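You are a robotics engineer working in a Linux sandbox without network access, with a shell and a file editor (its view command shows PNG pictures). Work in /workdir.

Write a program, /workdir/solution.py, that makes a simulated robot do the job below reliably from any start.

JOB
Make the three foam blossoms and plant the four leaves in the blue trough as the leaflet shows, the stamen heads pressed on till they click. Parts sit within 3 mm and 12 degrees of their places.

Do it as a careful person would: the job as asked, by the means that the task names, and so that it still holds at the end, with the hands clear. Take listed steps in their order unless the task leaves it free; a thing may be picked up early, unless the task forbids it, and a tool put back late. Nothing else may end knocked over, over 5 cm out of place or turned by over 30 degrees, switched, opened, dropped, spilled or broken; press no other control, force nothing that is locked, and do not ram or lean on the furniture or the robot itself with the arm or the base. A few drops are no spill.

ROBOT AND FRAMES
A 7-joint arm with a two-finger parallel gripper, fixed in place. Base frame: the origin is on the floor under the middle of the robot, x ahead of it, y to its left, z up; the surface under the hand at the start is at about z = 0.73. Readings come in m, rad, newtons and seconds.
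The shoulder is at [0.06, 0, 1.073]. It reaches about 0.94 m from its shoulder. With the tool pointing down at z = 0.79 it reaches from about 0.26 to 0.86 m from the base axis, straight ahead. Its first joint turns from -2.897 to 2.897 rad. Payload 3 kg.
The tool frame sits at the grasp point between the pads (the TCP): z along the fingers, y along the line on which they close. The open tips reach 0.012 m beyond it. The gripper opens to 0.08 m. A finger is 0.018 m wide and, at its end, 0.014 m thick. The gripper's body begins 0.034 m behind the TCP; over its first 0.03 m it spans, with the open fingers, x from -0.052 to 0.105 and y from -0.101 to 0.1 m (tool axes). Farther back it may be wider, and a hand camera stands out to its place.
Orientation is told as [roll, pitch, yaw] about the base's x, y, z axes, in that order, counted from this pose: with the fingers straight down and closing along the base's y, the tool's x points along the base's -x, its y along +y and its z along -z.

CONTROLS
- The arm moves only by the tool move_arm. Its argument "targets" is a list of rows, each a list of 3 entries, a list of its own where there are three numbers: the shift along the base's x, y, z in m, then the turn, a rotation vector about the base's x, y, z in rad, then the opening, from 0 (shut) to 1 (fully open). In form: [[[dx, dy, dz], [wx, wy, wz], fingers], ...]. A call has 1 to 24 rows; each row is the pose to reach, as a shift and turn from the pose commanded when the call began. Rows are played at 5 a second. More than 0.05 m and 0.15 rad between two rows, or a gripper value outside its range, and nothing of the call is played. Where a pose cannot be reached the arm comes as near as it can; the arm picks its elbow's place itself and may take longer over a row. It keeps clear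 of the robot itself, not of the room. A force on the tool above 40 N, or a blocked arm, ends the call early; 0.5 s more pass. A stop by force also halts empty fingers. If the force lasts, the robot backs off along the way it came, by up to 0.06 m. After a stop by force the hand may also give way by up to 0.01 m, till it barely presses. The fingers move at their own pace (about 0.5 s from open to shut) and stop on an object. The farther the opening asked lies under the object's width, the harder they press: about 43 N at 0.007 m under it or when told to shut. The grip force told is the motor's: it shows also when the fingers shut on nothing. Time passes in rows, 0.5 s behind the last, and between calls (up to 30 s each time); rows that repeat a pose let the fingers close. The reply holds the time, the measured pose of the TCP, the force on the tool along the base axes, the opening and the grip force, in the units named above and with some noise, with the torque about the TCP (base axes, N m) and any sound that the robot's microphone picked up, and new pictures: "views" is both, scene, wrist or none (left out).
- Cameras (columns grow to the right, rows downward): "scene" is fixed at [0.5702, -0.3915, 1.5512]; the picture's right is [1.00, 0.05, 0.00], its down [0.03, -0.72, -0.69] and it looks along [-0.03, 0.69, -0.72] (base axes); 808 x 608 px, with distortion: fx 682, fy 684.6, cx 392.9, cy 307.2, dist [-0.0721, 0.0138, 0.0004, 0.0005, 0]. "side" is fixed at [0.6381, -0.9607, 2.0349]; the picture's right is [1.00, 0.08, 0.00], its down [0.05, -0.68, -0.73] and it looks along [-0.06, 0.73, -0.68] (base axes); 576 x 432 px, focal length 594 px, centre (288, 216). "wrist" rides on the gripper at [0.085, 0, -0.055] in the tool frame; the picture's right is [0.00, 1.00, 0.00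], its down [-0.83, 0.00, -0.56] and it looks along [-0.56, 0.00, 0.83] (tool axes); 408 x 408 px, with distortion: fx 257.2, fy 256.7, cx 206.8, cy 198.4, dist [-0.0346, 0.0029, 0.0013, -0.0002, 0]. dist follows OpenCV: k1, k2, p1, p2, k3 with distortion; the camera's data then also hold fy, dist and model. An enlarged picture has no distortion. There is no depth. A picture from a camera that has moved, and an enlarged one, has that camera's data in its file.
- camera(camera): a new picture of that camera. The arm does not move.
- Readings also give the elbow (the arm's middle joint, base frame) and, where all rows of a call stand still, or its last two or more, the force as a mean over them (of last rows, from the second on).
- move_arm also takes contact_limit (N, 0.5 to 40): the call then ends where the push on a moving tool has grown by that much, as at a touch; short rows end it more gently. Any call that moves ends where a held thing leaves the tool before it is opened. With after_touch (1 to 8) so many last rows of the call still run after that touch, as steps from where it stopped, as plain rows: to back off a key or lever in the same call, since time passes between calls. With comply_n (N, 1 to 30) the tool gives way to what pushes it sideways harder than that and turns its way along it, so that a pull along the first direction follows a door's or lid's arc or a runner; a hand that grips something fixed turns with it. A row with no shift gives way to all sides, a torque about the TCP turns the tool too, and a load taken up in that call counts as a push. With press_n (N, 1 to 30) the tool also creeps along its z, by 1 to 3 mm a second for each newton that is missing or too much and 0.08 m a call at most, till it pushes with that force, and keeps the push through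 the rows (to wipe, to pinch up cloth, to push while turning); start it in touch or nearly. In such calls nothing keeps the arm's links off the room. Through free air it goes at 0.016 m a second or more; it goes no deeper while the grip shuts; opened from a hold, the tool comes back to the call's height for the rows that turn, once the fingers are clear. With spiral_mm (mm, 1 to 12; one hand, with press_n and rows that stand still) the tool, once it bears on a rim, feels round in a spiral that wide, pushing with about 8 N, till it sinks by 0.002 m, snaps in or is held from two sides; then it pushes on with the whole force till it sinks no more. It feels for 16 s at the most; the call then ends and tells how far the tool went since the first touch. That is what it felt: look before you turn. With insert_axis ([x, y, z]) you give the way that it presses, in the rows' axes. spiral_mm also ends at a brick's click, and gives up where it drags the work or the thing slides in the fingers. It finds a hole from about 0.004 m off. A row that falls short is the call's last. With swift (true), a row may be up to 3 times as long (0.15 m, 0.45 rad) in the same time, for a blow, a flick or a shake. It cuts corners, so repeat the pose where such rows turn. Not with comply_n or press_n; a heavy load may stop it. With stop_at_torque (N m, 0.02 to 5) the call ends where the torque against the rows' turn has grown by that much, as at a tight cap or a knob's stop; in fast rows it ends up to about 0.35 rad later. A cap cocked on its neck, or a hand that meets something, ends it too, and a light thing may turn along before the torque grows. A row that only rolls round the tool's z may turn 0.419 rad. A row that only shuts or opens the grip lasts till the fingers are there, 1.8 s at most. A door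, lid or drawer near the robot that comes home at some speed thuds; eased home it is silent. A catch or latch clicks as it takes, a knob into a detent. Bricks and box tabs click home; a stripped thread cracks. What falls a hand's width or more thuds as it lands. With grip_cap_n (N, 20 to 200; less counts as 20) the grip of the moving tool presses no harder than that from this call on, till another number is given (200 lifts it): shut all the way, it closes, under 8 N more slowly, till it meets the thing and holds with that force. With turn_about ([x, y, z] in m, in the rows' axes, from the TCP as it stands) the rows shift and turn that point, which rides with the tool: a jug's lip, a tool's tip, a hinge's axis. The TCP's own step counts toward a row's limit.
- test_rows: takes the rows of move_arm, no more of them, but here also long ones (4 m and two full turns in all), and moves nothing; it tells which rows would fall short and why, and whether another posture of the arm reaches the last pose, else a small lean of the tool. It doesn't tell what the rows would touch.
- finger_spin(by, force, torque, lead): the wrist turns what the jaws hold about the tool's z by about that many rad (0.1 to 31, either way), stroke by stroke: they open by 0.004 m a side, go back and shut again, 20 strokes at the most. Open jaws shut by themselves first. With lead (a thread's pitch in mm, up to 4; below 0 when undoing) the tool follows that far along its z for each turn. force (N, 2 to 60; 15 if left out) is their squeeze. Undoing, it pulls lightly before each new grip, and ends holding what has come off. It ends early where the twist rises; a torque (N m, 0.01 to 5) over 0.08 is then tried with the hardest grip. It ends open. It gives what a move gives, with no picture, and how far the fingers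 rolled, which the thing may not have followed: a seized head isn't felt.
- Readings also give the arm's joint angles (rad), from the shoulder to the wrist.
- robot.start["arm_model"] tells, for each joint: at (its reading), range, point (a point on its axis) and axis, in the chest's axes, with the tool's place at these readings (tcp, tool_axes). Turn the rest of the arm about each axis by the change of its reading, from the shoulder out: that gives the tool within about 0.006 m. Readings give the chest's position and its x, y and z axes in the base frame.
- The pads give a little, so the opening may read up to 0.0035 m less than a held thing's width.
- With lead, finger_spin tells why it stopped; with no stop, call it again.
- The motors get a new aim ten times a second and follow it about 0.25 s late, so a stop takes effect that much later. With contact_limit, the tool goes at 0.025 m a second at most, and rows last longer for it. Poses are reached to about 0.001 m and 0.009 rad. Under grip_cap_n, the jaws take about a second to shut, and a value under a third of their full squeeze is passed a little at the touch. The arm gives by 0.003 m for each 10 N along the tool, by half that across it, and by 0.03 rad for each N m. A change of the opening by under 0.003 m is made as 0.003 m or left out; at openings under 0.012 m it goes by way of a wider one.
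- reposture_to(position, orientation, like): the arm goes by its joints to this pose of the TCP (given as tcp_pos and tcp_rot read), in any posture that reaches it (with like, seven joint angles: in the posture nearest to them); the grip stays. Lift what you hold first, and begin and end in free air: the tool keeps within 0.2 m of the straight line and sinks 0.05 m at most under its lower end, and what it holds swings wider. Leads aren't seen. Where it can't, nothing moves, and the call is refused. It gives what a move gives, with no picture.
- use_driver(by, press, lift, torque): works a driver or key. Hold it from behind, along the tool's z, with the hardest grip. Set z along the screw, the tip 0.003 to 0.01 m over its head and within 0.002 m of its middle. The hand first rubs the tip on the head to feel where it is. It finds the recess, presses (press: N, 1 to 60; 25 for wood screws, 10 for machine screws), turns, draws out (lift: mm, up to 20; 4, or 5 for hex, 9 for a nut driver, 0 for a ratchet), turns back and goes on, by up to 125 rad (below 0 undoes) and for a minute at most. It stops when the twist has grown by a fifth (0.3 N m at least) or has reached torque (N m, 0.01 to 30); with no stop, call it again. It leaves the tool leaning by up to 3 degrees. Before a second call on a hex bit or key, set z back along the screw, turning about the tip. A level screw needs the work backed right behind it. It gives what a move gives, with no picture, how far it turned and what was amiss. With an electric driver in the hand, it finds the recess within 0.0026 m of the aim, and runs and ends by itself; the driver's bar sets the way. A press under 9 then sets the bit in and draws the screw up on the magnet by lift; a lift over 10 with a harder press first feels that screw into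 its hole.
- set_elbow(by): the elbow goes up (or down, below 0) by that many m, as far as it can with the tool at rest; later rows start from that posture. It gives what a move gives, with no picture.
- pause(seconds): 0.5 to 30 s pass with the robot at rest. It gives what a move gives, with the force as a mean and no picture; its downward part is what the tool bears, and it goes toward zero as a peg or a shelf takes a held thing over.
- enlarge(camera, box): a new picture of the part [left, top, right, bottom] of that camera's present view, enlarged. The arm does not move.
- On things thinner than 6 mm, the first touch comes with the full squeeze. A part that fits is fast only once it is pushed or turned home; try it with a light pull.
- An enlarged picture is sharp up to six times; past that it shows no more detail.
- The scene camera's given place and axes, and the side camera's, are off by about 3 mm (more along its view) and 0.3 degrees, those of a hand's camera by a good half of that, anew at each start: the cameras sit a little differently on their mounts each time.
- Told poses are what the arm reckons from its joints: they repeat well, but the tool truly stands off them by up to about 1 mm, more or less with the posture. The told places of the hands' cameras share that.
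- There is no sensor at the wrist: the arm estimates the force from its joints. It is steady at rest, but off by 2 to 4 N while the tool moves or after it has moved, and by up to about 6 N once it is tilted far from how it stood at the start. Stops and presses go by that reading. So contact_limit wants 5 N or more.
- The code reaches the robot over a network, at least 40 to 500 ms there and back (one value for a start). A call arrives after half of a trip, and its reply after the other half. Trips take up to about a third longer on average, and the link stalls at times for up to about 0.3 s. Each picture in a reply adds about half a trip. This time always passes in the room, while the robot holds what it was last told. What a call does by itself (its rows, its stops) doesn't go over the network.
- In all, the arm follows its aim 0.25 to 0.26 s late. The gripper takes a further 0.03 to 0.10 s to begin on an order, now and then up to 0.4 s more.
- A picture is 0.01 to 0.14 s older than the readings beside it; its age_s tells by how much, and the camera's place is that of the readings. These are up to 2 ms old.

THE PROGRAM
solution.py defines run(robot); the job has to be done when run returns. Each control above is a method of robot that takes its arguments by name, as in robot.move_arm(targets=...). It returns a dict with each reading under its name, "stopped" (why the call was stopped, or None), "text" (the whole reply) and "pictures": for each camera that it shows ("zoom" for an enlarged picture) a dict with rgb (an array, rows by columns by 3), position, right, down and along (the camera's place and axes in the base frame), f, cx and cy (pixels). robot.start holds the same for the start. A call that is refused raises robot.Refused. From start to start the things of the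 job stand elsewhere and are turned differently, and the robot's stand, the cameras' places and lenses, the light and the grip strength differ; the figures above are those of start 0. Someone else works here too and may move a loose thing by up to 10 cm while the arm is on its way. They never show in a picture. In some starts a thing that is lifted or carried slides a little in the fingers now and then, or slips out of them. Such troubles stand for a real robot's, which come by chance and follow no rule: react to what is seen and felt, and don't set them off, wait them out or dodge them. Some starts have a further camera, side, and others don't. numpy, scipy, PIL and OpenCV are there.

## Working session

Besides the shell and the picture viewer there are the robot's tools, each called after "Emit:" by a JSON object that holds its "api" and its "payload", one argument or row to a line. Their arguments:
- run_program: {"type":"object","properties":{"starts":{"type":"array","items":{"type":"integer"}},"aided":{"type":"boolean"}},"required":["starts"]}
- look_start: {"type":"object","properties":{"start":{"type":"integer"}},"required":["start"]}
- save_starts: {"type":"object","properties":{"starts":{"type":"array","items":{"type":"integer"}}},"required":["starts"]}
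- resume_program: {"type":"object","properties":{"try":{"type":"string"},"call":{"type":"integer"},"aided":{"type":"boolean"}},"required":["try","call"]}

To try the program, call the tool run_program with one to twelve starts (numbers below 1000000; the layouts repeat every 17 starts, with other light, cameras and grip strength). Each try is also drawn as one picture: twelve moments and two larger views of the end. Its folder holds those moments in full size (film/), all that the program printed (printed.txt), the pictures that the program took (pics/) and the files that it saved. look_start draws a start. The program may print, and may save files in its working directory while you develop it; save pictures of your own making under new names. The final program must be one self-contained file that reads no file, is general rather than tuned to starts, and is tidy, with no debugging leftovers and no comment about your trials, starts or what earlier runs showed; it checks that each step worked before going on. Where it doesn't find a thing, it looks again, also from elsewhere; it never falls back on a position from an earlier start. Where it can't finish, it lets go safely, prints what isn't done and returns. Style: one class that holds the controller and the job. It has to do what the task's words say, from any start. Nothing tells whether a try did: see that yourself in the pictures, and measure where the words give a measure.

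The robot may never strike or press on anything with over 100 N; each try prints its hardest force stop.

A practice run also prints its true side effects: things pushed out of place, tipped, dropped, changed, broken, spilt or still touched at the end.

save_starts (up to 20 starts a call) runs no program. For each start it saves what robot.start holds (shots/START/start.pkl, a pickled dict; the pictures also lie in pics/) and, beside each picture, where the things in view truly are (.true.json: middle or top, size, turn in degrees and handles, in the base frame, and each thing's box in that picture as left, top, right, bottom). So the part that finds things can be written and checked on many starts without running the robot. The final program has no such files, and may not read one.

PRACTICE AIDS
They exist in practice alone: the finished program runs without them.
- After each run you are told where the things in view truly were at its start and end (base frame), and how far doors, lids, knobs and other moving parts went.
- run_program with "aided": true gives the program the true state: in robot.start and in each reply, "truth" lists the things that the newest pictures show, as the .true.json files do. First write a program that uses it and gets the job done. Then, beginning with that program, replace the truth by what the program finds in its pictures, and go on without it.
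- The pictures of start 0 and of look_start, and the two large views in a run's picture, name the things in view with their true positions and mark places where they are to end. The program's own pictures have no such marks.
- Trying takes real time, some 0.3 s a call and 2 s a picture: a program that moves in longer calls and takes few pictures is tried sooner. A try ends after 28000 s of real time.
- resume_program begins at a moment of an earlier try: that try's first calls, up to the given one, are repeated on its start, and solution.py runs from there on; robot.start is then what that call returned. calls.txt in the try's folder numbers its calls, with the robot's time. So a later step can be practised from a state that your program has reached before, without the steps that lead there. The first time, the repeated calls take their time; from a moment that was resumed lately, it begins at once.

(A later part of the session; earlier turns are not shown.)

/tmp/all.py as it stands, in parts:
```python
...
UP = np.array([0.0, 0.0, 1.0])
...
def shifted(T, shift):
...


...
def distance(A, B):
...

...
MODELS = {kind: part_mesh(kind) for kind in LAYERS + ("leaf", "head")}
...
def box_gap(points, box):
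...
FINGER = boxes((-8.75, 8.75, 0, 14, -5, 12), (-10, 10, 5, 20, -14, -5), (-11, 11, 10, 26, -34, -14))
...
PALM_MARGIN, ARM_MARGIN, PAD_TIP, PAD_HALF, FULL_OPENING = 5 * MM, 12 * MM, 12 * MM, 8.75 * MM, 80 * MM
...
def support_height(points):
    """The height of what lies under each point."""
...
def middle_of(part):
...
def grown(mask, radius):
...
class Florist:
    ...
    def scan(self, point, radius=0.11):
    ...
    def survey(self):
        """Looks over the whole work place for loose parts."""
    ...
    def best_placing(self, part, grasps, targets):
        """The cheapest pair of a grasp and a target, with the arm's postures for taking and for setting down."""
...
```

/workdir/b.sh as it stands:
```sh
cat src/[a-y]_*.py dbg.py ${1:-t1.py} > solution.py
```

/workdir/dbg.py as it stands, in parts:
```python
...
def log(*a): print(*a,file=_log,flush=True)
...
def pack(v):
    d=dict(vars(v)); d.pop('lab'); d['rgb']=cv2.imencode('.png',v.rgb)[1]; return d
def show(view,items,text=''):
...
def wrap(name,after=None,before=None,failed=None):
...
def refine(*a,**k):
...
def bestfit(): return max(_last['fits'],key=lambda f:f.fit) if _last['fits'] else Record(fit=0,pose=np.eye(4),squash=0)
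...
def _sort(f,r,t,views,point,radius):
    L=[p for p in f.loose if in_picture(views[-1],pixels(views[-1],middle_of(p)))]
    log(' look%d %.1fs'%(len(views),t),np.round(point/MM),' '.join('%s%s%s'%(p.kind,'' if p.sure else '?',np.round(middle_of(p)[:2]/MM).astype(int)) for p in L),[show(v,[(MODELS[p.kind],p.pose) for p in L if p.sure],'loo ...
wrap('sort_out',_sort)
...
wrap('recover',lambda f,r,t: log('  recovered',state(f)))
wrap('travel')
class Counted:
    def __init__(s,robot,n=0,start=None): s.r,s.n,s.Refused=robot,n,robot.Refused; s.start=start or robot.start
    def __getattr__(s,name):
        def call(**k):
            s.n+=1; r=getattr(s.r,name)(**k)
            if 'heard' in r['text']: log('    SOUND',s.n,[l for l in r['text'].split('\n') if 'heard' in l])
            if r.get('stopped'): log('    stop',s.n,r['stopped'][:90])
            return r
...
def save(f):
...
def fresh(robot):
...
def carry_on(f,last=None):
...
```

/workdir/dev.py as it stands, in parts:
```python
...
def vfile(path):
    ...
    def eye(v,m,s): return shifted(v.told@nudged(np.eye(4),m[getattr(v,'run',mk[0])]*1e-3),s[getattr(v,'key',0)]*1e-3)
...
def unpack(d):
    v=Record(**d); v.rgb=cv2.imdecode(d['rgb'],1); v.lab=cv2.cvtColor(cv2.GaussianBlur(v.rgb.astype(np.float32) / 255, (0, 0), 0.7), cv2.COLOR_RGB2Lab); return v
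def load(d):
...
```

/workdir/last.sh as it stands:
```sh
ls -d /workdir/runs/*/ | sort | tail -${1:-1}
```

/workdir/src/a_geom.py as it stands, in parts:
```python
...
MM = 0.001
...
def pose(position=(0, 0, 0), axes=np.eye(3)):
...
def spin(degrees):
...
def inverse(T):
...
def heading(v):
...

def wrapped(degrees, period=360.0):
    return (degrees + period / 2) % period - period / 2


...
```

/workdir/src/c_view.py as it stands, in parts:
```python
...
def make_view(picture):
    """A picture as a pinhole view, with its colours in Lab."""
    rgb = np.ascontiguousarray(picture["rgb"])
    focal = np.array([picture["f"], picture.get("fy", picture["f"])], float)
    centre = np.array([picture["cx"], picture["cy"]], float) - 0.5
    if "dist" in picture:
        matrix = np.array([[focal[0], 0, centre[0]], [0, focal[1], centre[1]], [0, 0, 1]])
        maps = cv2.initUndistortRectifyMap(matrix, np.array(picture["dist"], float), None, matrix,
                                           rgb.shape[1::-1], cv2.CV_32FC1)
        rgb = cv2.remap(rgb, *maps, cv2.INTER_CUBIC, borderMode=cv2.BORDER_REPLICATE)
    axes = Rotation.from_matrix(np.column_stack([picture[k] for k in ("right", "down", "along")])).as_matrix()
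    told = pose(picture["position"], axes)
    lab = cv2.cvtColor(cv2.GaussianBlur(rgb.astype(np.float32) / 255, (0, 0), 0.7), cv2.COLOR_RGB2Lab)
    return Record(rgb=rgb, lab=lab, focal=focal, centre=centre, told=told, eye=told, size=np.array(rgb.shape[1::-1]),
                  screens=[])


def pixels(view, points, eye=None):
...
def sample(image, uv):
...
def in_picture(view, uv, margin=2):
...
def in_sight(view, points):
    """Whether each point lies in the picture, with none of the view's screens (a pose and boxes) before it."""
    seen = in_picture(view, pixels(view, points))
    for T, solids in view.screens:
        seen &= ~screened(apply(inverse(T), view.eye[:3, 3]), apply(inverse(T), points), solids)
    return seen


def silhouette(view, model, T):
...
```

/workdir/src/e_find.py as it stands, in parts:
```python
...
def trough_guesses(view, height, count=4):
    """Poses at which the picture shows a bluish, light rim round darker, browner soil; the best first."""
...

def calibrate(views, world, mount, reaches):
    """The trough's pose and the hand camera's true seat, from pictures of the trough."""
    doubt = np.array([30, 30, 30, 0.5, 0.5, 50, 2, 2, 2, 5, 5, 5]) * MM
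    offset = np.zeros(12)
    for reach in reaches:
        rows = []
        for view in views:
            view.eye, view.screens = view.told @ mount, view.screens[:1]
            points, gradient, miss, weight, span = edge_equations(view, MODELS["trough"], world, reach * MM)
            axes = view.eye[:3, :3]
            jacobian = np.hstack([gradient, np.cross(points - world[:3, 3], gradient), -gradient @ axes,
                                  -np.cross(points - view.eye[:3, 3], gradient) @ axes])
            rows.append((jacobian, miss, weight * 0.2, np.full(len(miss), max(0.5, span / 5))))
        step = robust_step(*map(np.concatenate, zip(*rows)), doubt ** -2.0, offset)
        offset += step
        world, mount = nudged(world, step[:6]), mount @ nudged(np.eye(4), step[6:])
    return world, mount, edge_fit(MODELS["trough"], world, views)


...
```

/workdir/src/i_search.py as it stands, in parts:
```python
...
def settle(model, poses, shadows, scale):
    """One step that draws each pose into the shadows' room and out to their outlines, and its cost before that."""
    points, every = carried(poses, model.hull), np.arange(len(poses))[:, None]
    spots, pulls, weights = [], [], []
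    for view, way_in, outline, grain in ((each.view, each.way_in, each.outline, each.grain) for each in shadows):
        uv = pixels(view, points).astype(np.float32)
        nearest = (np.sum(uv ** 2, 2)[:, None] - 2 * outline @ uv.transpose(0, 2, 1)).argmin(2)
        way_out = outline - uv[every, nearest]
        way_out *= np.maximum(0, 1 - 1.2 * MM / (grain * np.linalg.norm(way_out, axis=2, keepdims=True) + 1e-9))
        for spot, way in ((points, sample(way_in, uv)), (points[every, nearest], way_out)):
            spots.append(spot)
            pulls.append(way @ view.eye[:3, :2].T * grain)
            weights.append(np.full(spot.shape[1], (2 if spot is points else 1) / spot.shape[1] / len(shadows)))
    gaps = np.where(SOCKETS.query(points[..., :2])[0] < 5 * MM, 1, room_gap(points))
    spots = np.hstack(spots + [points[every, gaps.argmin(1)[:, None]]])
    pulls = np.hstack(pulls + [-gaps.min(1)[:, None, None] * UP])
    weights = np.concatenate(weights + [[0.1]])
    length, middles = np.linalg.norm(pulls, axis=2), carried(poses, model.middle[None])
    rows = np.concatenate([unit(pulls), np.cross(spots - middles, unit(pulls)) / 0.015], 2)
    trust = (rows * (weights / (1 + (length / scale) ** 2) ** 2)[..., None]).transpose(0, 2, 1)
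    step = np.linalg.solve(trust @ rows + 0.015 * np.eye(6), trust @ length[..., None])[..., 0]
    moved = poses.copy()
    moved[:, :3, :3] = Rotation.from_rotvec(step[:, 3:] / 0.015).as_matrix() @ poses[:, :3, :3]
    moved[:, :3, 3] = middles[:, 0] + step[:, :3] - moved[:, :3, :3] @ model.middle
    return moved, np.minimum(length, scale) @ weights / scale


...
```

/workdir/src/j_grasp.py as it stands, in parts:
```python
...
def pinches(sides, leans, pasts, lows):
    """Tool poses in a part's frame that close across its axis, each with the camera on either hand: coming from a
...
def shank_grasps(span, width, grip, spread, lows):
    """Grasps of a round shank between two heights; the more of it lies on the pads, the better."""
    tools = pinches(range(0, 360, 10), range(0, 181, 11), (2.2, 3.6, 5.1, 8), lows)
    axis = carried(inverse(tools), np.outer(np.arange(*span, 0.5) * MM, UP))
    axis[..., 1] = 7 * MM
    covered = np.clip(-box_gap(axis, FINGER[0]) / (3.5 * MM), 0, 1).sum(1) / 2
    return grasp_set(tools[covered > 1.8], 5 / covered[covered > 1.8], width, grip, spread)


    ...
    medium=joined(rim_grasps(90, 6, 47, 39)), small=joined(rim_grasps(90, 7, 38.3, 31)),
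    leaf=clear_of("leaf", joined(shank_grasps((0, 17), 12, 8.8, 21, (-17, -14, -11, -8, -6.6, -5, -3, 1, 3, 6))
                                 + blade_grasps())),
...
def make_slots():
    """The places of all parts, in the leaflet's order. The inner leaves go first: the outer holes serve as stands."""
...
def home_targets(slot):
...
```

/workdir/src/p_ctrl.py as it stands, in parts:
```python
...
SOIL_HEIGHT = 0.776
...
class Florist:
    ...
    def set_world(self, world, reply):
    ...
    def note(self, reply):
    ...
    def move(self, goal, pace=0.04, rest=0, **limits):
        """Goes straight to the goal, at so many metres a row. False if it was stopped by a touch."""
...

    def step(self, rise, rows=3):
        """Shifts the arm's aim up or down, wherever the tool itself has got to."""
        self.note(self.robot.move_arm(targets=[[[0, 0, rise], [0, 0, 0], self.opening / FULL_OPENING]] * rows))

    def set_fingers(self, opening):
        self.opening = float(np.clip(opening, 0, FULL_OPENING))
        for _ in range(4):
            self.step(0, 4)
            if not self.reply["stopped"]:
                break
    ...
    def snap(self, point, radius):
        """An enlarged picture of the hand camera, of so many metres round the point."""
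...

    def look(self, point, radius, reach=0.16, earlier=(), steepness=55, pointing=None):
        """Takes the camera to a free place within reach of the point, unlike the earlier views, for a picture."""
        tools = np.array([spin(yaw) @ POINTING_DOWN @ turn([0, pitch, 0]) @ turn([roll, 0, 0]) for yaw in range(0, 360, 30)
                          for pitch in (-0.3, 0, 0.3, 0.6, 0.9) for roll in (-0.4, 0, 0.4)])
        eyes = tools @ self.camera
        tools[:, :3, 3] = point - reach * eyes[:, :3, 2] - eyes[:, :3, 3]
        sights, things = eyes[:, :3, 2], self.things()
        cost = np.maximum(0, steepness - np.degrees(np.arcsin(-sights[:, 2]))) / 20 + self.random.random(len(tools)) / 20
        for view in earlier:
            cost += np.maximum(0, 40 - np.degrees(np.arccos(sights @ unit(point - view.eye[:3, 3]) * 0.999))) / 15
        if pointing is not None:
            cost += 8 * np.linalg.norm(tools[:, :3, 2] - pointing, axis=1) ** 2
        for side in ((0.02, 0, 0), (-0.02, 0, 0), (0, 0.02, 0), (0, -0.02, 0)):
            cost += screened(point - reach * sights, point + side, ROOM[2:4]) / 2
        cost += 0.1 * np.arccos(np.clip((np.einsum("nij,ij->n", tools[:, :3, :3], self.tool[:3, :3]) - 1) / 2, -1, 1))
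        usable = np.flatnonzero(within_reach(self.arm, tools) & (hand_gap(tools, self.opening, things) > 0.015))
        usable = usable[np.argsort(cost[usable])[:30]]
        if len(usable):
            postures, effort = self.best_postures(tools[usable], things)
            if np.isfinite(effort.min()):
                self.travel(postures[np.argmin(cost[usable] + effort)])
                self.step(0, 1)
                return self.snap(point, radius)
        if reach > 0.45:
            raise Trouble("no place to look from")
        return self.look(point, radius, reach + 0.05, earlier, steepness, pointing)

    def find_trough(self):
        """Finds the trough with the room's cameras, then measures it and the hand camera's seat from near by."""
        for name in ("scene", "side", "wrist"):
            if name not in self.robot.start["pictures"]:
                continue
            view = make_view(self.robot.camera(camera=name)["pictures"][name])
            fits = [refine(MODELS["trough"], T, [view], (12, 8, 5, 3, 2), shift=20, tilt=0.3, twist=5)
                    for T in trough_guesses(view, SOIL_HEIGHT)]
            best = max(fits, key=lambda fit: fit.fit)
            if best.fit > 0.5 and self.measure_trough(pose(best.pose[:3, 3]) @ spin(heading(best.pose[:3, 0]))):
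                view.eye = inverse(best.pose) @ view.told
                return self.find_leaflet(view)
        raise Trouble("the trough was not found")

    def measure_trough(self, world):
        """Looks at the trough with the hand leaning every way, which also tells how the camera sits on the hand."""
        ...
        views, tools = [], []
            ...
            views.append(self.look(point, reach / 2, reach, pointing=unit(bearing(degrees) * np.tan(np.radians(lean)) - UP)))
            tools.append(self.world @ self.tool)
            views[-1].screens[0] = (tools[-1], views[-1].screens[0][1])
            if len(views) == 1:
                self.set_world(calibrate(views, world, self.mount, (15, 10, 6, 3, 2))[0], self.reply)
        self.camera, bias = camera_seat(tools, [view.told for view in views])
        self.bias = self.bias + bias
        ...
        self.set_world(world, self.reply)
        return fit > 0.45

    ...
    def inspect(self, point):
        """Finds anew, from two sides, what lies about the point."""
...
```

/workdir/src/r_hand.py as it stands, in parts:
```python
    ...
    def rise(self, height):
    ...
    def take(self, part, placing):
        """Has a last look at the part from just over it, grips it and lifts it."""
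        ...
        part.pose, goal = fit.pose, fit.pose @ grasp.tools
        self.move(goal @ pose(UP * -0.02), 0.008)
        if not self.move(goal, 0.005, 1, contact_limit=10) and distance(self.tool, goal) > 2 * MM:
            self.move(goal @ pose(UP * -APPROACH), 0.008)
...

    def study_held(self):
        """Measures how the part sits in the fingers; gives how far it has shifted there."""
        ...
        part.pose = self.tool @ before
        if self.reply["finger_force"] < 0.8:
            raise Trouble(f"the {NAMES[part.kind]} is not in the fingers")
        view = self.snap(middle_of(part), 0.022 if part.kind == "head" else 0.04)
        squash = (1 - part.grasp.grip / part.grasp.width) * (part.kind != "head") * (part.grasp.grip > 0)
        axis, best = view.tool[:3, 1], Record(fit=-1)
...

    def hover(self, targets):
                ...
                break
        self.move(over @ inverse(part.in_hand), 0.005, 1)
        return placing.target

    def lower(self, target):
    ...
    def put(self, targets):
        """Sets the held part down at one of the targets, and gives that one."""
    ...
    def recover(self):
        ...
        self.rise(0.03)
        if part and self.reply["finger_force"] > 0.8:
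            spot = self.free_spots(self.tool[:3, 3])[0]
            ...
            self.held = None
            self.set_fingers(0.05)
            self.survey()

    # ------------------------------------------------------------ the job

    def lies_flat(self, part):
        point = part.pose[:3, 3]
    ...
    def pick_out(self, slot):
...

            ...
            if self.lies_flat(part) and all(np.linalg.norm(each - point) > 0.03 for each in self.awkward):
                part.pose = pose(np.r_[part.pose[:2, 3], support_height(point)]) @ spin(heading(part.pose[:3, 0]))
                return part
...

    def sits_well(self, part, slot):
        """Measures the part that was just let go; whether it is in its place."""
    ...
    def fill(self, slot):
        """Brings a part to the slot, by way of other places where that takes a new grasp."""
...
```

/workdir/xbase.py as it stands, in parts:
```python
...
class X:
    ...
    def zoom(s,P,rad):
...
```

View /workdir/v/a.png

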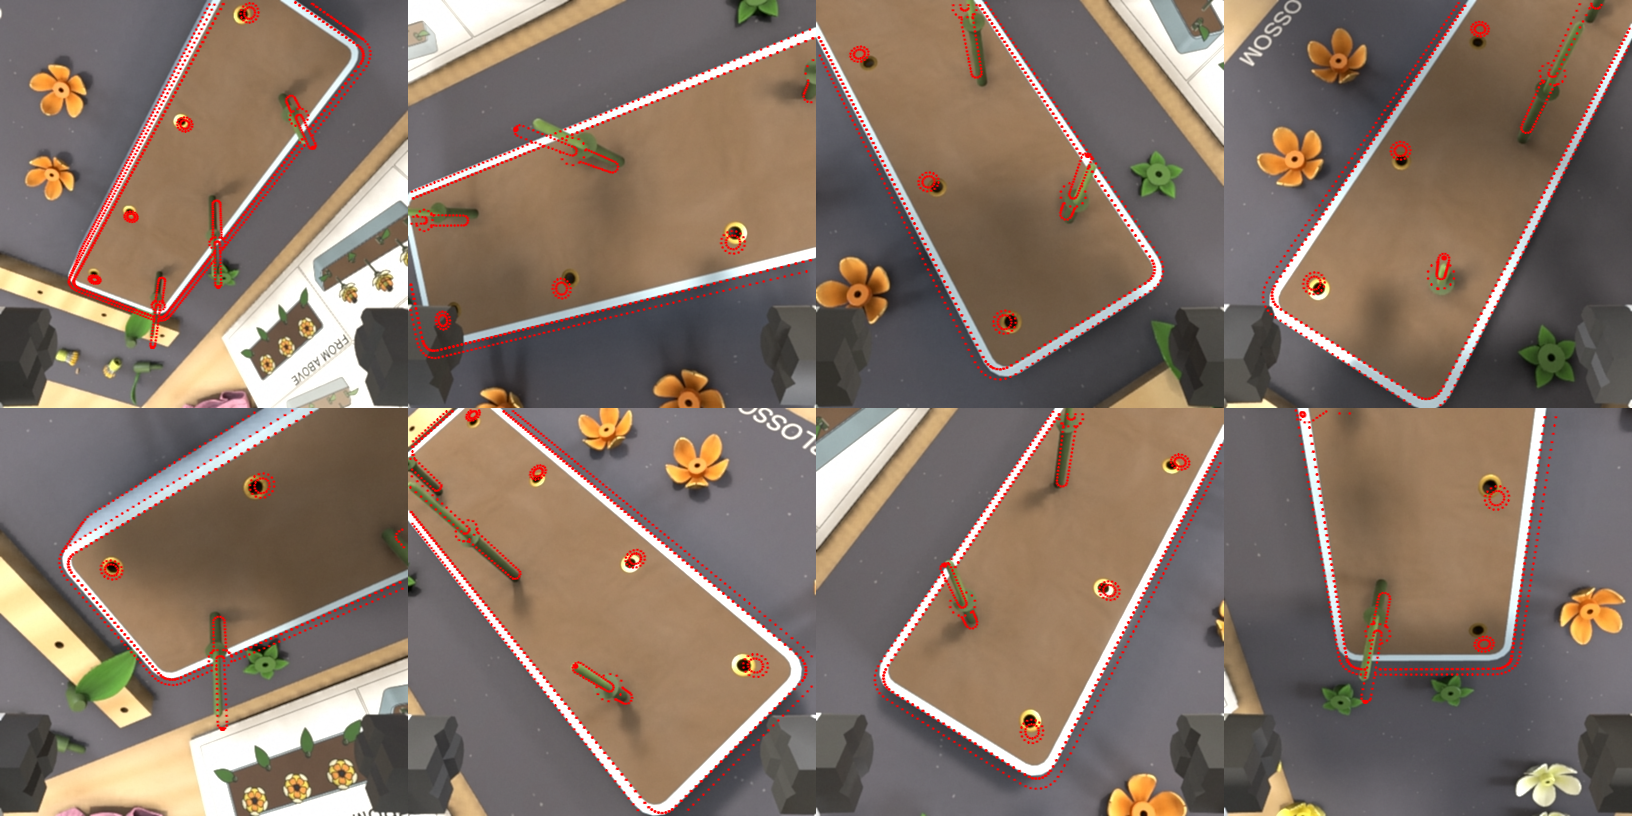

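```bash
cd /workdir; python - <<'E'
p='src/p_ctrl.py'; s=open(p).read()
s=s.replace("""            if len(views) == 1:
                self.set_world(calibrate(views, world, self.mount, (15, 10, 6, 3, 2))[0], self.reply)
""","""            if len(views) == 1:
                self.set_world(world @ trough_offset(views[0]), self.reply)
""")
s=s.replace("""            tools.append(self.world @ self.tool)
            views[-1].screens[0] = (tools[-1], views[-1].screens[0][1])
            if len(views) == 1:
                self.set_world(world @ trough_offset(views[0]), self.reply)
""","""            tools.append(self.world @ self.tool)
            if len(views) == 1:
                self.set_world(world @ trough_offset(views[0]), self.reply)
            views[-1].screens[0] = (tools[-1], views[-1].screens[0][1])
""")
s=s.replace("return fit > 0.45","return fit > 0.65")
s=s.replace("self.measure_trough(pose(best.pose[:3, 3]) @ spin(heading(best.pose[:3, 0]))):","self.measure_trough(levelled(best.pose, SOIL_HEIGHT)):")
open(p,'w').write(s)
p='src/a_geom.py'; s=open(p).read()
s=s.replace('''def wrapped(''','''def levelled(T, height):
    """T set upright at that height."""
    return pose(np.r_[T[:2, 3], height]) @ spin(heading(T[:3, 0]))


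def wrapped(''')
open(p,'w').write(s)
p='src/r_hand.py'; s=open(p).read()
s=s.replace("part.pose = pose(np.r_[part.pose[:2, 3], support_height(point)]) @ spin(heading(part.pose[:3, 0]))","part.pose = levelled(part.pose, support_height(point))")
open(p,'w').write(s)
p='src/e_find.py'; s=open(p).read()
s=s.replace('''def calibrate(''','''def trough_offset(view):
    """Where the trough is in a view that has it roughly right. Its rim's two edges are easily mixed up."""
    shifts = np.arange(-15, 16, 5) * MM
    fits = [refine(MODELS["trough"], pose((x, y, 0)), [view], (4, 3, 2, 1.2), shift=1.5, tilt=0.05, twist=1)
            for x in shifts for y in shifts]
    return max(fits, key=lambda fit: fit.fit).pose


def calibrate(''')
open(p,'w').write(s)
p='dbg.py'; s=open(p).read()
s=s.replace("""            s.n+=1; r=getattr(s.r,name)(**k)
""","""            s.n+=1
            try: r=getattr(s.r,name)(**k)
            except s.Refused as e: log('    REFUSED',s.n,name,e,'from',np.array(getattr(s,'q',[])),'to',np.array(k.get('like',[])),np.array(k.get('position',[]))); raise
            if 'joint angles' in r: s.q=r['joint angles']
""")
open(p,'w').write(s)
E
cat > chk15.py <<'E'
from dev import *
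for run in sys.argv[1:]:
    fs=sorted(glob.glob('runs/%s/pics/*zoom.png'%run))[:8]; V=[vfile(f) for f in fs]
    sc=vfile(sorted(glob.glob('runs/%s/pics/001_scene.png'%run))[0])
    fits=[refine(MODELS["trough"], T, [sc], (12, 8, 5, 3, 2), shift=20, tilt=0.3, twist=5) for T in trough_guesses(sc, SOIL_HEIGHT)]
    b=max(fits,key=lambda f:f.fit); W=levelled(b.pose,SOIL_HEIGHT)
    for v in V: v.screens=[(np.eye(4),ROOM[:1]+9)]
    V[0].eye=inverse(W)@V[0].told; t=time.time(); O=trough_offset(V[0]); print(O[:3,3]/MM,time.time()-t)
    W2,M,f=calibrate(V,W@O,np.eye(4),(5,3,2,1.2,.8,.5,.5)); print('all',f,W2[:3,3],heading(W2[:3,0]),M[:3,3]/MM)
E
python chk15.py 026_start16 026_start5 026_start12; python -c "
import pickle;print(pickle.load(open('/workdir/shots/0/start.pkl','rb'))['arm_model']['range'])"; tail -5 runs/026_start12/calls.txt
```

```text
[  3.541  -12.2536  -2.5725] 1.9159109592437744
all 0.9514627753040936 [0.5052 0.3347 0.7767] -44.943588712974 [ 0.1383  2.1995 -2.345 ]
[ 5.3811 -4.8685  1.8255] 1.690037727355957
all 0.8969787008215455 [0.4327 0.4064 0.7758] -44.88586165245068 [ 0.773  -2.0747  1.1176]
[5.9176 2.0488 0.5655] 1.6028950214385986
all 0.9584985842526867 [0.3641 0.4773 0.777 ] -45.03391579089875 [ 0.6558 -0.7515 -0.8364]
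[[-2.86234, 2.86234], [-1.72788, 1.72788], [-2.86234, 2.86234], [0.10472, 3.03687], [-2.86234, 2.86234], [-0.57596, 3.12414], [-3.64774, 2.07694]]
70 77.8 s reposture_to
71 78.8 s reposture_to
72 79.6 s move_arm
73 79.6 s enlarge
74 81.5 s reposture_to
```

```bash
cd /workdir; python - <<'E'
p='src/c_view.py'; s=open(p).read()
s=s.replace("screens=[])","screens=[], covered=np.zeros(rgb.shape[:2], np.uint8))")
s=s.replace("""    seen = in_picture(view, pixels(view, points))
""","""    uv = pixels(view, points)
    seen = in_picture(view, uv) & (sample(view.covered, uv) == 0)
""")
open(p,'w').write(s)
p='dev.py'; s=open(p).read()
s=s.replace("v=Record(**d); v.rgb=cv2.imdecode(d['rgb'],1);","v=Record(**d); v.rgb=cv2.imdecode(d['rgb'],1); v.covered=np.zeros(v.rgb.shape[:2],np.uint8);")
open(p,'w').write(s)
p='dbg.py'; s=open(p).read()
s=s.replace("d.pop('lab');","d.pop('lab'); d.pop('covered');")
s=s.replace("wrap('travel')","""wrap('travel')
wrap('slack',lambda f,r,t,*a: log('  slack',np.round(r/MM,1),'fit%.2f'%bestfit().fit))""")
open(p,'w').write(s)
p='src/p_ctrl.py'; s=open(p).read()
s=s.replace('''    def step(self, rise, rows=3):
        """Shifts the arm's aim up or down, wherever the tool itself has got to."""
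        self.note(self.robot.move_arm(targets=[[[0, 0, rise], [0, 0, 0], self.opening / FULL_OPENING]] * rows))

    def set_fingers(self, opening):
        self.opening = float(np.clip(opening, 0, FULL_OPENING))
        for _ in range(4):
            self.step(0, 4)
''','''    def align(self, goal):
        """Comes as near to the goal as the arm can."""
        for _ in range(4):
            if not self.move(goal, 0.005, 1) or distance(self.tool, goal) < 0.45 * MM:
                break

    def step(self, rise, rows=3, **limits):
        """Shifts the arm's aim up or down, wherever the tool itself has got to."""
        self.note(self.robot.move_arm(targets=[[[0, 0, rise], [0, 0, 0], self.opening / FULL_OPENING]] * rows, **limits))

    def set_fingers(self, opening, force=20):
        self.opening = float(np.clip(opening, 0, FULL_OPENING))
        for _ in range(4):
            self.step(0, 5, grip_cap_n=force)
''')
s=s.replace('''    def look(self, point''','''    def slack(self, point):
        """How far the trough stands off its reckoned place, which differs a little with the arm's posture."""
        view = self.snap(point, 0.11)
        for part in self.loose + list(self.planted.values()) + [self.held] * bool(self.held):
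            if distance(part.pose, self.tool) < 0.2:
                view.covered |= grown(silhouette(view, MODELS[part.kind], part.pose), 5)
        fit = refine(MODELS["trough"], np.eye(4), [view], (2, 1.2, 0.7, 0.5), shift=0.6, tilt=0.01, twist=0.01)
        return fit.pose[:3, 3] * (fit.fit > 0.6)

    def look(self, point''',1)
open(p,'w').write(s)
p='src/r_hand.py'; s=open(p).read()
s=s.replace('''        self.move(goal @ pose(UP * -0.02), 0.008)
''','''        self.align(goal @ pose(UP * -0.02))
''')
s=s.replace('''        if self.reply["finger_force"] < 0.8:
            raise''','''        if not self.gripping():
            raise''')
s=s.replace('''if part and self.reply["finger_force"] > 0.8:''','''if part and self.gripping():''')
s=s.replace('''    def study_held(self):''','''    def gripping(self):
        return self.reply["finger_force"] > 0.8 and self.reply["grip_width"] > 0.2 * self.held.grasp.width

    def study_held(self):''')
s=s.replace('''squash = (1 - part.grasp.grip / part.grasp.width) * (part.kind != "head") * (part.grasp.grip > 0)''','''squash = max(0, 0.95 - self.reply["grip_width"] / part.grasp.width) * (part.kind != "head")''')
s=s.replace('''        self.move(over @ inverse(part.in_hand), 0.005, 1)
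        return placing.target
''','''        target = Record(**vars(placing.target))
        target.slack = self.slack(target.pose[:3, 3]) if target.role != "rest" else np.zeros(3)
        target.pose = shifted(target.pose, target.slack)
        self.align(shifted(over, target.slack) @ inverse(part.in_hand))
        return target
''')
open(p,'w').write(s)
p='src/j_grasp.py'; s=open(p).read()
s=s.replace("shank_grasps((0, 17), 12, 8.8, 21,","shank_grasps((0, 17), 12, 0, 21,")
open(p,'w').write(s)
E
cat > t1.py <<'E'
def run(robot):
    f=fresh(robot); f.find_trough(); slots=make_slots()
    f.inspect(np.array([197,61,-27])*MM); f.fill(slots[0]); save(f)
    part=f.planted.pop(slots[0].name)
    for past in (3.6,5,7,8.75):
      for k in (0,1):
        tools=pinches(180,0,past,4)[k:k+1]
        g=Record(tools=tools,cost=np.zeros(1),width=np.array([.012]),grip=np.zeros(1),spread=np.array([.021]))
        pl=f.best_placing(part,g,home_targets(slots[0]))
        log('### past',past,k,pl is not None)
        if not pl: continue
        try:
            f.take(part,pl); t=f.put(home_targets(slots[0])); f.sits_well(part,slots[0]); f.loose.pop()
        except Trouble: f.rise(.05); return
E
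sh b.sh
```

```text
(no output)
```

Emit:
{"api": "run_program", "payload": {
  "starts": [12]
}}

```text
start 12: the program ran to its end; ended at 331 s after 282 calls; force stops 0; side effects: blossom leaf is still touched; picture: runs/027_start12/film.png
truly, at the start (base frame, m): calyx middle [0.135, 0.528, 0.742], turned -45.0 degrees; large petal layer middle [0.009, 0.779, 0.736], turned -48.0 degrees; medium petal layer middle [0.036, 0.566, 0.743], turned 22.0 degrees; small petal layer middle [0.181, 0.567, 0.744], turned 112.0 degrees; calyx middle [0.391, 0.613, 0.742], turned -54.0 degrees; large petal layer middle [0.081, 0.718, 0.742], turned -20.0 degrees; medium petal layer middle [0.085, 0.471, 0.739], turned 90.0 degrees; small petal layer middle [0.238, 0.451, 0.744], turned 32.0 degrees; calyx middle [0.429, 0.573, 0.742], turned -148.0 degrees; large petal layer middle [-0.016, 0.66, 0.742], turned 3.0 degrees; medium petal layer middle [0.117, 0.613, 0.743], turned -137.0 degrees; small petal layer middle [0.335, 0.34, 0.744], turned 178.0 degrees; leaf pick middle [0.655, 0.333, 0.751], turned 123.0 degrees; leaf pick middle [0.414, 0.244, 0.743], turned 159.0 degrees; leaf pick middle [0.545, 0.381, 0.746], turned -91.0 degrees; leaf pick middle [0.634, 0.155, 0.745], turned -120.0 degrees
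truly, at the end (base frame, m): calyx middle [0.135, 0.529, 0.742], turned -45.0 degrees; large petal layer middle [0.009, 0.779, 0.736], turned -48.0 degrees; medium petal layer middle [0.036, 0.566, 0.743], turned 22.0 degrees; small petal layer middle [0.181, 0.567, 0.744], turned 112.0 degrees; calyx middle [0.391, 0.613, 0.742], turned -54.0 degrees; large petal layer middle [0.081, 0.718, 0.742], turned -20.0 degrees; medium petal layer middle [0.085, 0.471, 0.739], turned 90.0 degrees; small petal layer middle [0.238, 0.451, 0.744], turned 32.0 degrees; calyx middle [0.429, 0.573, 0.742], turned -148.0 degrees; large petal layer middle [-0.016, 0.66, 0.742], turned 3.0 degrees; medium petal layer middle [0.117, 0.613, 0.743], turned -137.0 degrees; small petal layer middle [0.335, 0.34, 0.744], turned 178.0 degrees; leaf pick middle [0.655, 0.333, 0.751], turned 123.0 degrees; leaf pick middle [0.414, 0.244, 0.743], turned 159.0 degrees; leaf pick middle [0.33, 0.491, 0.873], turned 22.0 degrees; leaf pick middle [0.634, 0.155, 0.745], turned -120.0 degrees
```

```bash
cd /workdir; cut -c1-200 $(sh last.sh)/log.txt
```

```text
leaflet [-236.4247  195.5753]
 look2 3.3s [197.  61. -27.] leaf[196  61] large?[189  48] ['d001', 'd002']
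== leaf 2 cpu11 real50 #58 t62 tcp[194.4  56.6  50.9] ln0 w80.2 g0.1 F[-0.9  1.1 -0.5]
 look2 2.7s [196.  61. -30.] leaf[196  61] ['d003', 'd004']
 plan 0.3s xyz[179.1  78.  -25.1] yaw-45.6 tilt23.6 -> home xyz[-45. -30.   0.] yaw-105.0 tilt0.0 c1.6 G [-6.5 -1.1 18. ] th0 ln24 w12
  held moved1.0 [ 6.4  0.4 18.8] xyz[178.8  77.2  19.7] yaw-42.5 tilt23.2 fit0.98 n1 sq0.36 d005 #84 t102 tcp[180.   76.2  39.6] ln24 w6.8 g18.1 F[-0.1 -1.1 -0.8]
  held moved0.9 [ 6.4  0.3 18.8] xyz[-44.7 -29.5  24.8] yaw-108.1 tilt2.3 fit0.99 n1 sq0.37 d006 #90 t110 tcp[-43.8 -23.5  43.8] ln2 w6.8 g17.7 F[1.2 0.1 0.5]
  slack [-0.   0.3 -0.2] fit0.97
  hover home xyz[-45.  -29.7  -0.2] yaw-105.0 tilt0.0
  held moved0.1 [ 6.4  0.3 18.8] xyz[-45.1 -29.4  12. ] yaw-104.7 tilt0.2 fit0.98 n1 sq0.37 d007 #97 t116 tcp[-44.6 -22.6  30.5] ln2 w6.8 g18.0 F[1.  0.1 0.5]
  lower True #98 t117 tcp[-44.7 -22.5  18.6] ln2 w6.8 g17.6 F[ 0.4 -2.1  1.4]
  SITS d0.5 a6.9 xyz[-45.2 -29.6   0.2] yaw-105.7 tilt6.9 fit0.99 n6 sq-0.00 d008
### past 3.6 0 True
  held moved0.7 [ 5.5 -0.1 15.8] xyz[-45.7 -29.8  45. ] yaw-104.8 tilt5.4 fit0.97 n1 sq0.40 d009 #113 t135 tcp[-45.  -26.1  61.5] ln7 w6.1 g27.2 F[-1.6 -0.6 -0.3]
  held moved0.1 [ 5.5 -0.  15.8] xyz[-45.1 -30.1  25.1] yaw-105.2 tilt0.0 fit0.97 n1 sq0.39 d010 #116 t137 tcp[-43.5 -25.   41. ] ln2 w6.1 g27.0 F[-1.5  1.9  0.1]
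  slack [0.1 0.1 0.1] fit0.96
  hover home xyz[-44.9 -29.9   0.1] yaw-105.0 tilt0.0
  held moved0.1 [ 5.5 -0.  15.8] xyz[-45.1 -29.6  11.3] yaw-105.1 tilt0.3 fit0.97 n1 sq0.39 d011 #120 t140 tcp[-43.5 -24.7  27.5] ln2 w6.1 g27.6 F[1.3 0.3 0.3]
  lower True #121 t142 tcp[-43.6 -24.9  17. ] ln2 w6.1 g26.7 F[0.6 2.1 2.6]
  SITS d0.5 a6.4 xyz[-45.3 -29.8   0.3] yaw-104.1 tilt6.4 fit0.99 n6 sq-0.00 d012
### past 3.6 1 True
  held moved1.4 [-5.5 -0.1 18.3] xyz[-45.3 -31.   43.7] yaw-103.1 tilt3.5 fit0.96 n1 sq0.40 d013 #141 t169 tcp[-44.6 -27.3  62.5] ln5 w6.1 g22.5 F[ 0.6 -0.8  0.2]
  held moved0.2 [-5.5  0.  18.3] xyz[-44.8 -30.   25.6] yaw-104.7 tilt0.3 fit0.94 n1 sq0.40 d014 #144 t171 tcp[-43.2 -25.4  43.8] ln1 w6.5 g22.4 F[-3.  -1.9 -0.5]
  slack [ 0.4 -0.3  0.1] fit0.97
  hover home xyz[-44.6 -30.3   0.1] yaw-105.0 tilt0.0
  held moved0.3 [-5.3  0.  18.2] xyz[-44.5 -29.   11.5] yaw-104.7 tilt0.2 fit0.92 n1 sq0.40 d015 #149 t174 tcp[-43.4 -24.7  29.8] ln2 w6.5 g22.9 F[-3.  -1.2 -0.3]
  lower True #150 t176 tcp[-43.4 -25.4  18.5] ln1 w6.5 g22.6 F[-0.   0.8  1.9]
  SITS d0.9 a5.5 xyz[-44.8 -30.6   0.6] yaw-105.5 tilt5.5 fit0.99 n6 sq-0.00 d016
### past 5 0 True
  held moved0.8 [ 4.6 -0.1 16.1] xyz[-45.5 -31.4  45.3] yaw-106.9 tilt4.1 fit0.96 n1 sq0.41 d017 #167 t199 tcp[-44.7 -28.9  61.8] ln6 w6.1 g27.7 F[ 0.8 -1.5  0.6]
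  held moved0.1 [ 4.5 -0.1 16.1] xyz[-45.1 -29.7  24.7] yaw-104.7 tilt0.5 fit0.96 n1 sq0.40 d018 #172 t203 tcp[-44.1 -25.9  41.1] ln2 w6.1 g28.0 F[ 0.6 -2.4  0.8]
  slack [ 0.3 -0.2 -0.2] fit0.98
  hover home xyz[-44.7 -30.2  -0.2] yaw-105.0 tilt0.0
  held moved0.1 [ 4.5 -0.1 16.1] xyz[-44.6 -30.   10.6] yaw-104.5 tilt0.2 fit0.96 n1 sq0.40 d019 #179 t209 tcp[-43.4 -26.2  27. ] ln2 w6.1 g27.8 F[1.1 1.2 1.3]
  lower True #180 t210 tcp[-43.6 -27.1  16.6] ln2 w6.1 g27.3 F[0.5 0.1 3.1]
  SITS d1.1 a6.2 xyz[-44.8 -30.9   0.5] yaw-104.4 tilt6.2 fit0.99 n6 sq-0.00 d020
### past 5 1 True
  held moved0.3 [-4.2 -0.  16.4] xyz[-44.9 -31.6  45.4] yaw-104.7 tilt5.9 fit0.94 n1 sq0.38 d021 #198 t235 tcp[-44.4 -29.2  62.2] ln6 w6.8 g19.7 F[-0.1  0.1 -0.8]
  held moved0.0 [-4.1 -0.  16.4] xyz[-44.9 -29.1  25.1] yaw-105.1 tilt0.1 fit0.94 n1 sq0.38 d022 #201 t237 tcp[-43.7 -25.2  41.5] ln0 w6.8 g19.0 F[-0.4 -0.9  2.8]
  slack [-0.  -0.3  0. ] fit0.97
  hover home xyz[-45.  -30.3   0. ] yaw-105.0 tilt0.0
  held moved0.2 [-4.  -0.  16.3] xyz[-44.7 -29.8  10.7] yaw-105.1 tilt0.4 fit0.93 n1 sq0.39 d023 #205 t240 tcp[-43.6 -26.3  27. ] ln0 w6.8 g19.5 F[-1.7  0.6  0.7]
  lower True #206 t241 tcp[-44.4 -26.6  16.3] ln0 w6.8 g18.9 F[ 0.6 -0.9  1.4]
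  SITS d0.5 a5.2 xyz[-45.1 -30.3   0.4] yaw-105.4 tilt5.2 fit0.99 n6 sq-0.00 d024
### past 7 0 True
  held moved1.1 [ 1.3 -0.1 17.5] xyz[-44.8 -30.7  44.4] yaw-106.5 tilt3.6 fit0.97 n1 sq0.35 d025 #227 t268 tcp[-45.1 -30.6  62.1] ln6 w8.0 g18.9 F[-1.4 -0.  -1.2]
  held moved0.1 [ 1.2 -0.1 17.5] xyz[-46.  -29.6  24.2] yaw-104.8 tilt0.2 fit0.95 n1 sq0.35 d026 #230 t270 tcp[-45.5 -29.1  41.7] ln2 w8.0 g18.8 F[-0.2  1.3  1.7]
  slack [ 0.  -0.1 -0.2] fit0.97
  hover home xyz[-45.  -30.1  -0.2] yaw-105.0 tilt0.0
  held moved0.2 [ 1.2 -0.1 17.4] xyz[-45.1 -29.9  10.9] yaw-104.9 tilt0.4 fit0.97 n1 sq0.35 d027 #237 t276 tcp[-44.7 -29.5  28.3] ln2 w8.0 g18.3 F[1.4 0.4 0.5]
  lower True #238 t277 tcp[-44.7 -29.5  17.4] ln3 w8.0 g18.8 F[ 0.4 -1.1  0.9]
  SITS d0.2 a6.9 xyz[-45.  -29.9   0.1] yaw-104.8 tilt6.9 fit0.99 n6 sq-0.00 d028
### past 7 1 True
  held moved2.5 [-1.3 -0.2 16. ] xyz[-44.5 -29.7  45.8] yaw-114.0 tilt6.1 fit0.75 n15 sq0.07 d029 #258 t303 tcp[-45.  -30.4  61.9] ln6 w10.6 g21.9 F[ 0.9  0.4 -0.7]
  held moved0.4 [-1.  -0.2 16. ] xyz[-44.8 -29.1  24.5] yaw-105.0 tilt0.7 fit0.67 n15 sq0.07 d030 #263 t308 tcp[-44.7 -28.2  40.7] ln2 w10.6 g22.0 F[-0.   0.6  1.1]
  slack [ 0.3 -0.4 -0.1] fit0.98
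  hover home xyz[-44.7 -30.4  -0.1] yaw-105.0 tilt0.0
  held moved1.8 [-2.1 -0.  15.5] xyz[-45.1 -31.6  12.3] yaw-104.5 tilt3.3 fit0.87 n1 sq0.00 d031 #269 t313 tcp[-45.3 -29.5  27.7] ln2 w11.4 g22.6 F[ 1.  -0.3  2.6]
    stop 270 stopped in row 2: the force on the tool changed by as much as was asked; the commanded pos
  lower True #270 t314 tcp[-45.3 -29.6  27.8] ln2 w11.4 g23.1 F[ 0.3 -0.7  1.7]
  !! sits badly d11.3 a2.8 xyz[-44.6 -30.7  11.3] yaw-102.8 tilt2.8 fit0.30 n6 sq0.00 d032
### past 8.75 0 True
  !! take the leaf is not where it was | #281 t329 tcp[-44.9 -32.9  61.9] ln3 w21.7 g0.0 F[-1.1 -0.1  0.6] fit0.04 n1 sq-0.00 d033
```

```bash
cd /workdir; R=$(sh last.sh); python mont.py v/a.png 4 1 $R/d017.jpg $R/d021.jpg $R/d025.jpg $R/d029.jpg $R/d030.jpg $R/d031.jpg $R/d032.jpg $R/d033.jpg
```

```text
(no output)
```

View /workdir/v/a.png

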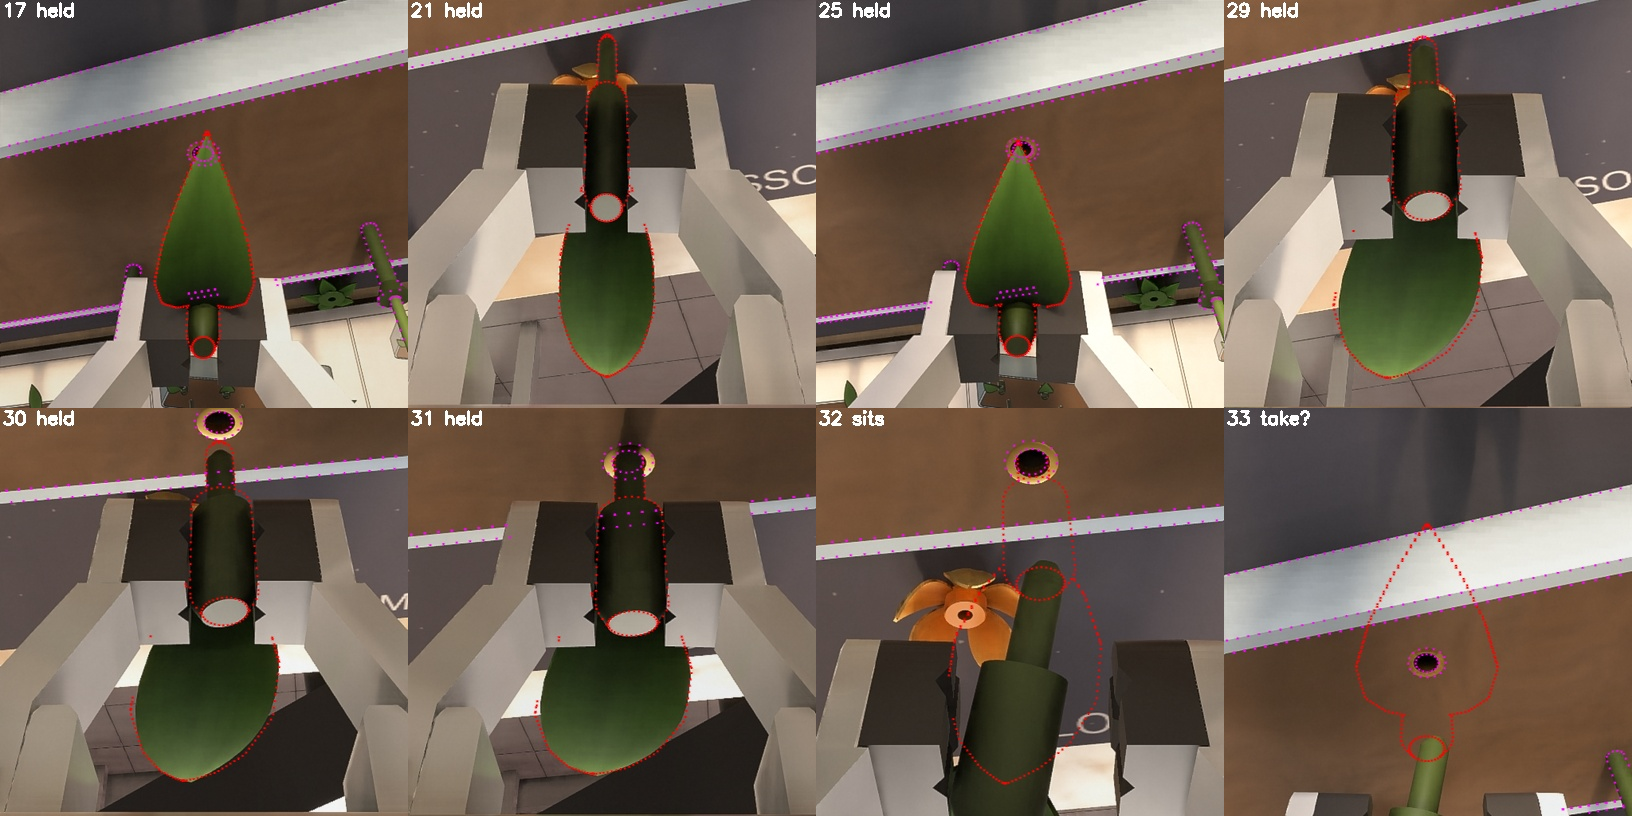

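```bash
cd /workdir; python - <<'E'
p='src/j_grasp.py'; s=open(p).read()
s=s.replace("(2.2, 3.6, 5.1, 8), lows)","(2.2, 3.4, 4.5, 8), lows)")
s=s.replace("covered = np.clip(-box_gap(axis, FINGER[0]) / (3.5 * MM), 0, 1).sum(1) / 2","covered = (np.clip(-box_gap(axis, FINGER[0]) / (4 * MM), 0, 1) ** 2).sum(1) / 2")
s=s.replace("tools[covered > 1.8], 5 / covered[covered > 1.8]","tools[covered > 0.7], 5 / (0.7 + covered[covered > 0.7])")
open(p,'w').write(s)
p='src/r_hand.py'; s=open(p).read()
s=s.replace('''            self.set_fingers(0.05)
            self.survey()
''','''            self.set_fingers(0.05)
            known = sum(other.kind == part.kind and other.sure for other in self.loose)
            self.scan(middle_of(part) * [1, 1, 0] + UP * MAT[2, 1])
            if sum(other.kind == part.kind and other.sure for other in self.loose) <= known:
                self.survey()
''')
open(p,'w').write(s)
p='dbg.py'; s=open(p).read()
s=s.replace("""    log(' look%d""","""    if radius==0: [show(v,[(MODELS[p.kind],p.pose) for p in L if p.sure],'look') for v in views]; return
    log(' look%d""")
open(p,'w').write(s)
E
cat > t1.py <<'E'
def run(robot):
    f=fresh(robot); f.find_trough(); f.survey()
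    try: carry_on(f,4)
    except Trouble as e: log('GAVE UP',e)
E
sh b.sh; cat off.py | head -50
```

```text
from dev import *
class Fake:
    def __init__(s,start): s.start=pickle.load(open(f'/workdir/shots/{start%17}/start.pkl','rb'))
def florist(start):
    w,L=pickle.load(open('/workdir/layouts.pkl','rb'))[start]
    f=Florist(Fake(start)); f.set_world(w,f.robot.start); f.loose=[Record(**q) for q in L]; x={7:2,8:2,11:-41,15:16}.get(start%17,-20); f.leaflet=LEAFLET+np.array([[x-6,x+6],[0,0],[0,0]])*MM; return f
def desc(T): return 'xyz%s yaw%.0f tilt%.0f'%(np.round(T[:3,3]/MM),heading(T[:3,0]),angle(T[:3,2],UP))
def one(start):
    f=florist(start); out=[]; slots=make_slots(); n=0
    for k,p in enumerate(f.loose):
        if p.kind not in KINDS: continue
        ss=[s for s in slots if s.kind==p.kind]; slot=ss[n%len(ss)]; n+=1; t=time.time(); T0=p.pose; txt='%d %s %s'%(start,p.kind,desc(p.pose)); worst=0
        f.planted={s.name:make_part(s.kind,s.pose,True) for s in slots[:slots.index(slot)]}
        keep=f.loose; done={s.kind for s in slots[:slots.index(ss[0])]}; f.loose=[q for q in keep if q.kind not in done]
        for step in range(4):
            try:
                r=f.plan(p,slot); G=r.grasp.tools; worst=max(worst,r.cost)
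                txt+=' -> %s %s c%.1f th%.0f ln%.0f w%.0f'%(r.target.role,np.round(r.target.pose[:3,3]/MM).astype(int),r.cost,angle(G[:3,2],-UP),angle((p.pose@G)[:3,2],-UP),r.grasp.width/MM)
            except Trouble as e: txt+=' !! %s'%e; worst=99; break
            if r.target.role=='home': break
            p.pose=r.target.pose
            if r.target.role=='rest':
                if p.kind=='leaf': sd=np.sign(p.pose[2,1]); p.pose=p.pose@spin(sd*20-np.degrees(np.arcsin(p.pose[2,0]))*sd)
                p.pose=shifted(p.pose,-UP*room_gap(apply(p.pose,MODELS[p.kind].vertices)).min())
        p.pose=T0; f.loose=keep
        if worst>LIM or time.time()-t>15: out.append(txt+' %.0fs'%(time.time()-t))
    return out
if __name__=='__main__':
    import multiprocessing as mp
    KINDS=sys.argv[1].split(','); LIM=float(sys.argv[2]); print({k:len(g.cost) for k,g in GRASPS.items()})
    for r in mp.Pool(2).imap(one,list(map(int,sys.argv[3:])) or range(17)):
        if r: print('\n'.join(r),flush=True)
```

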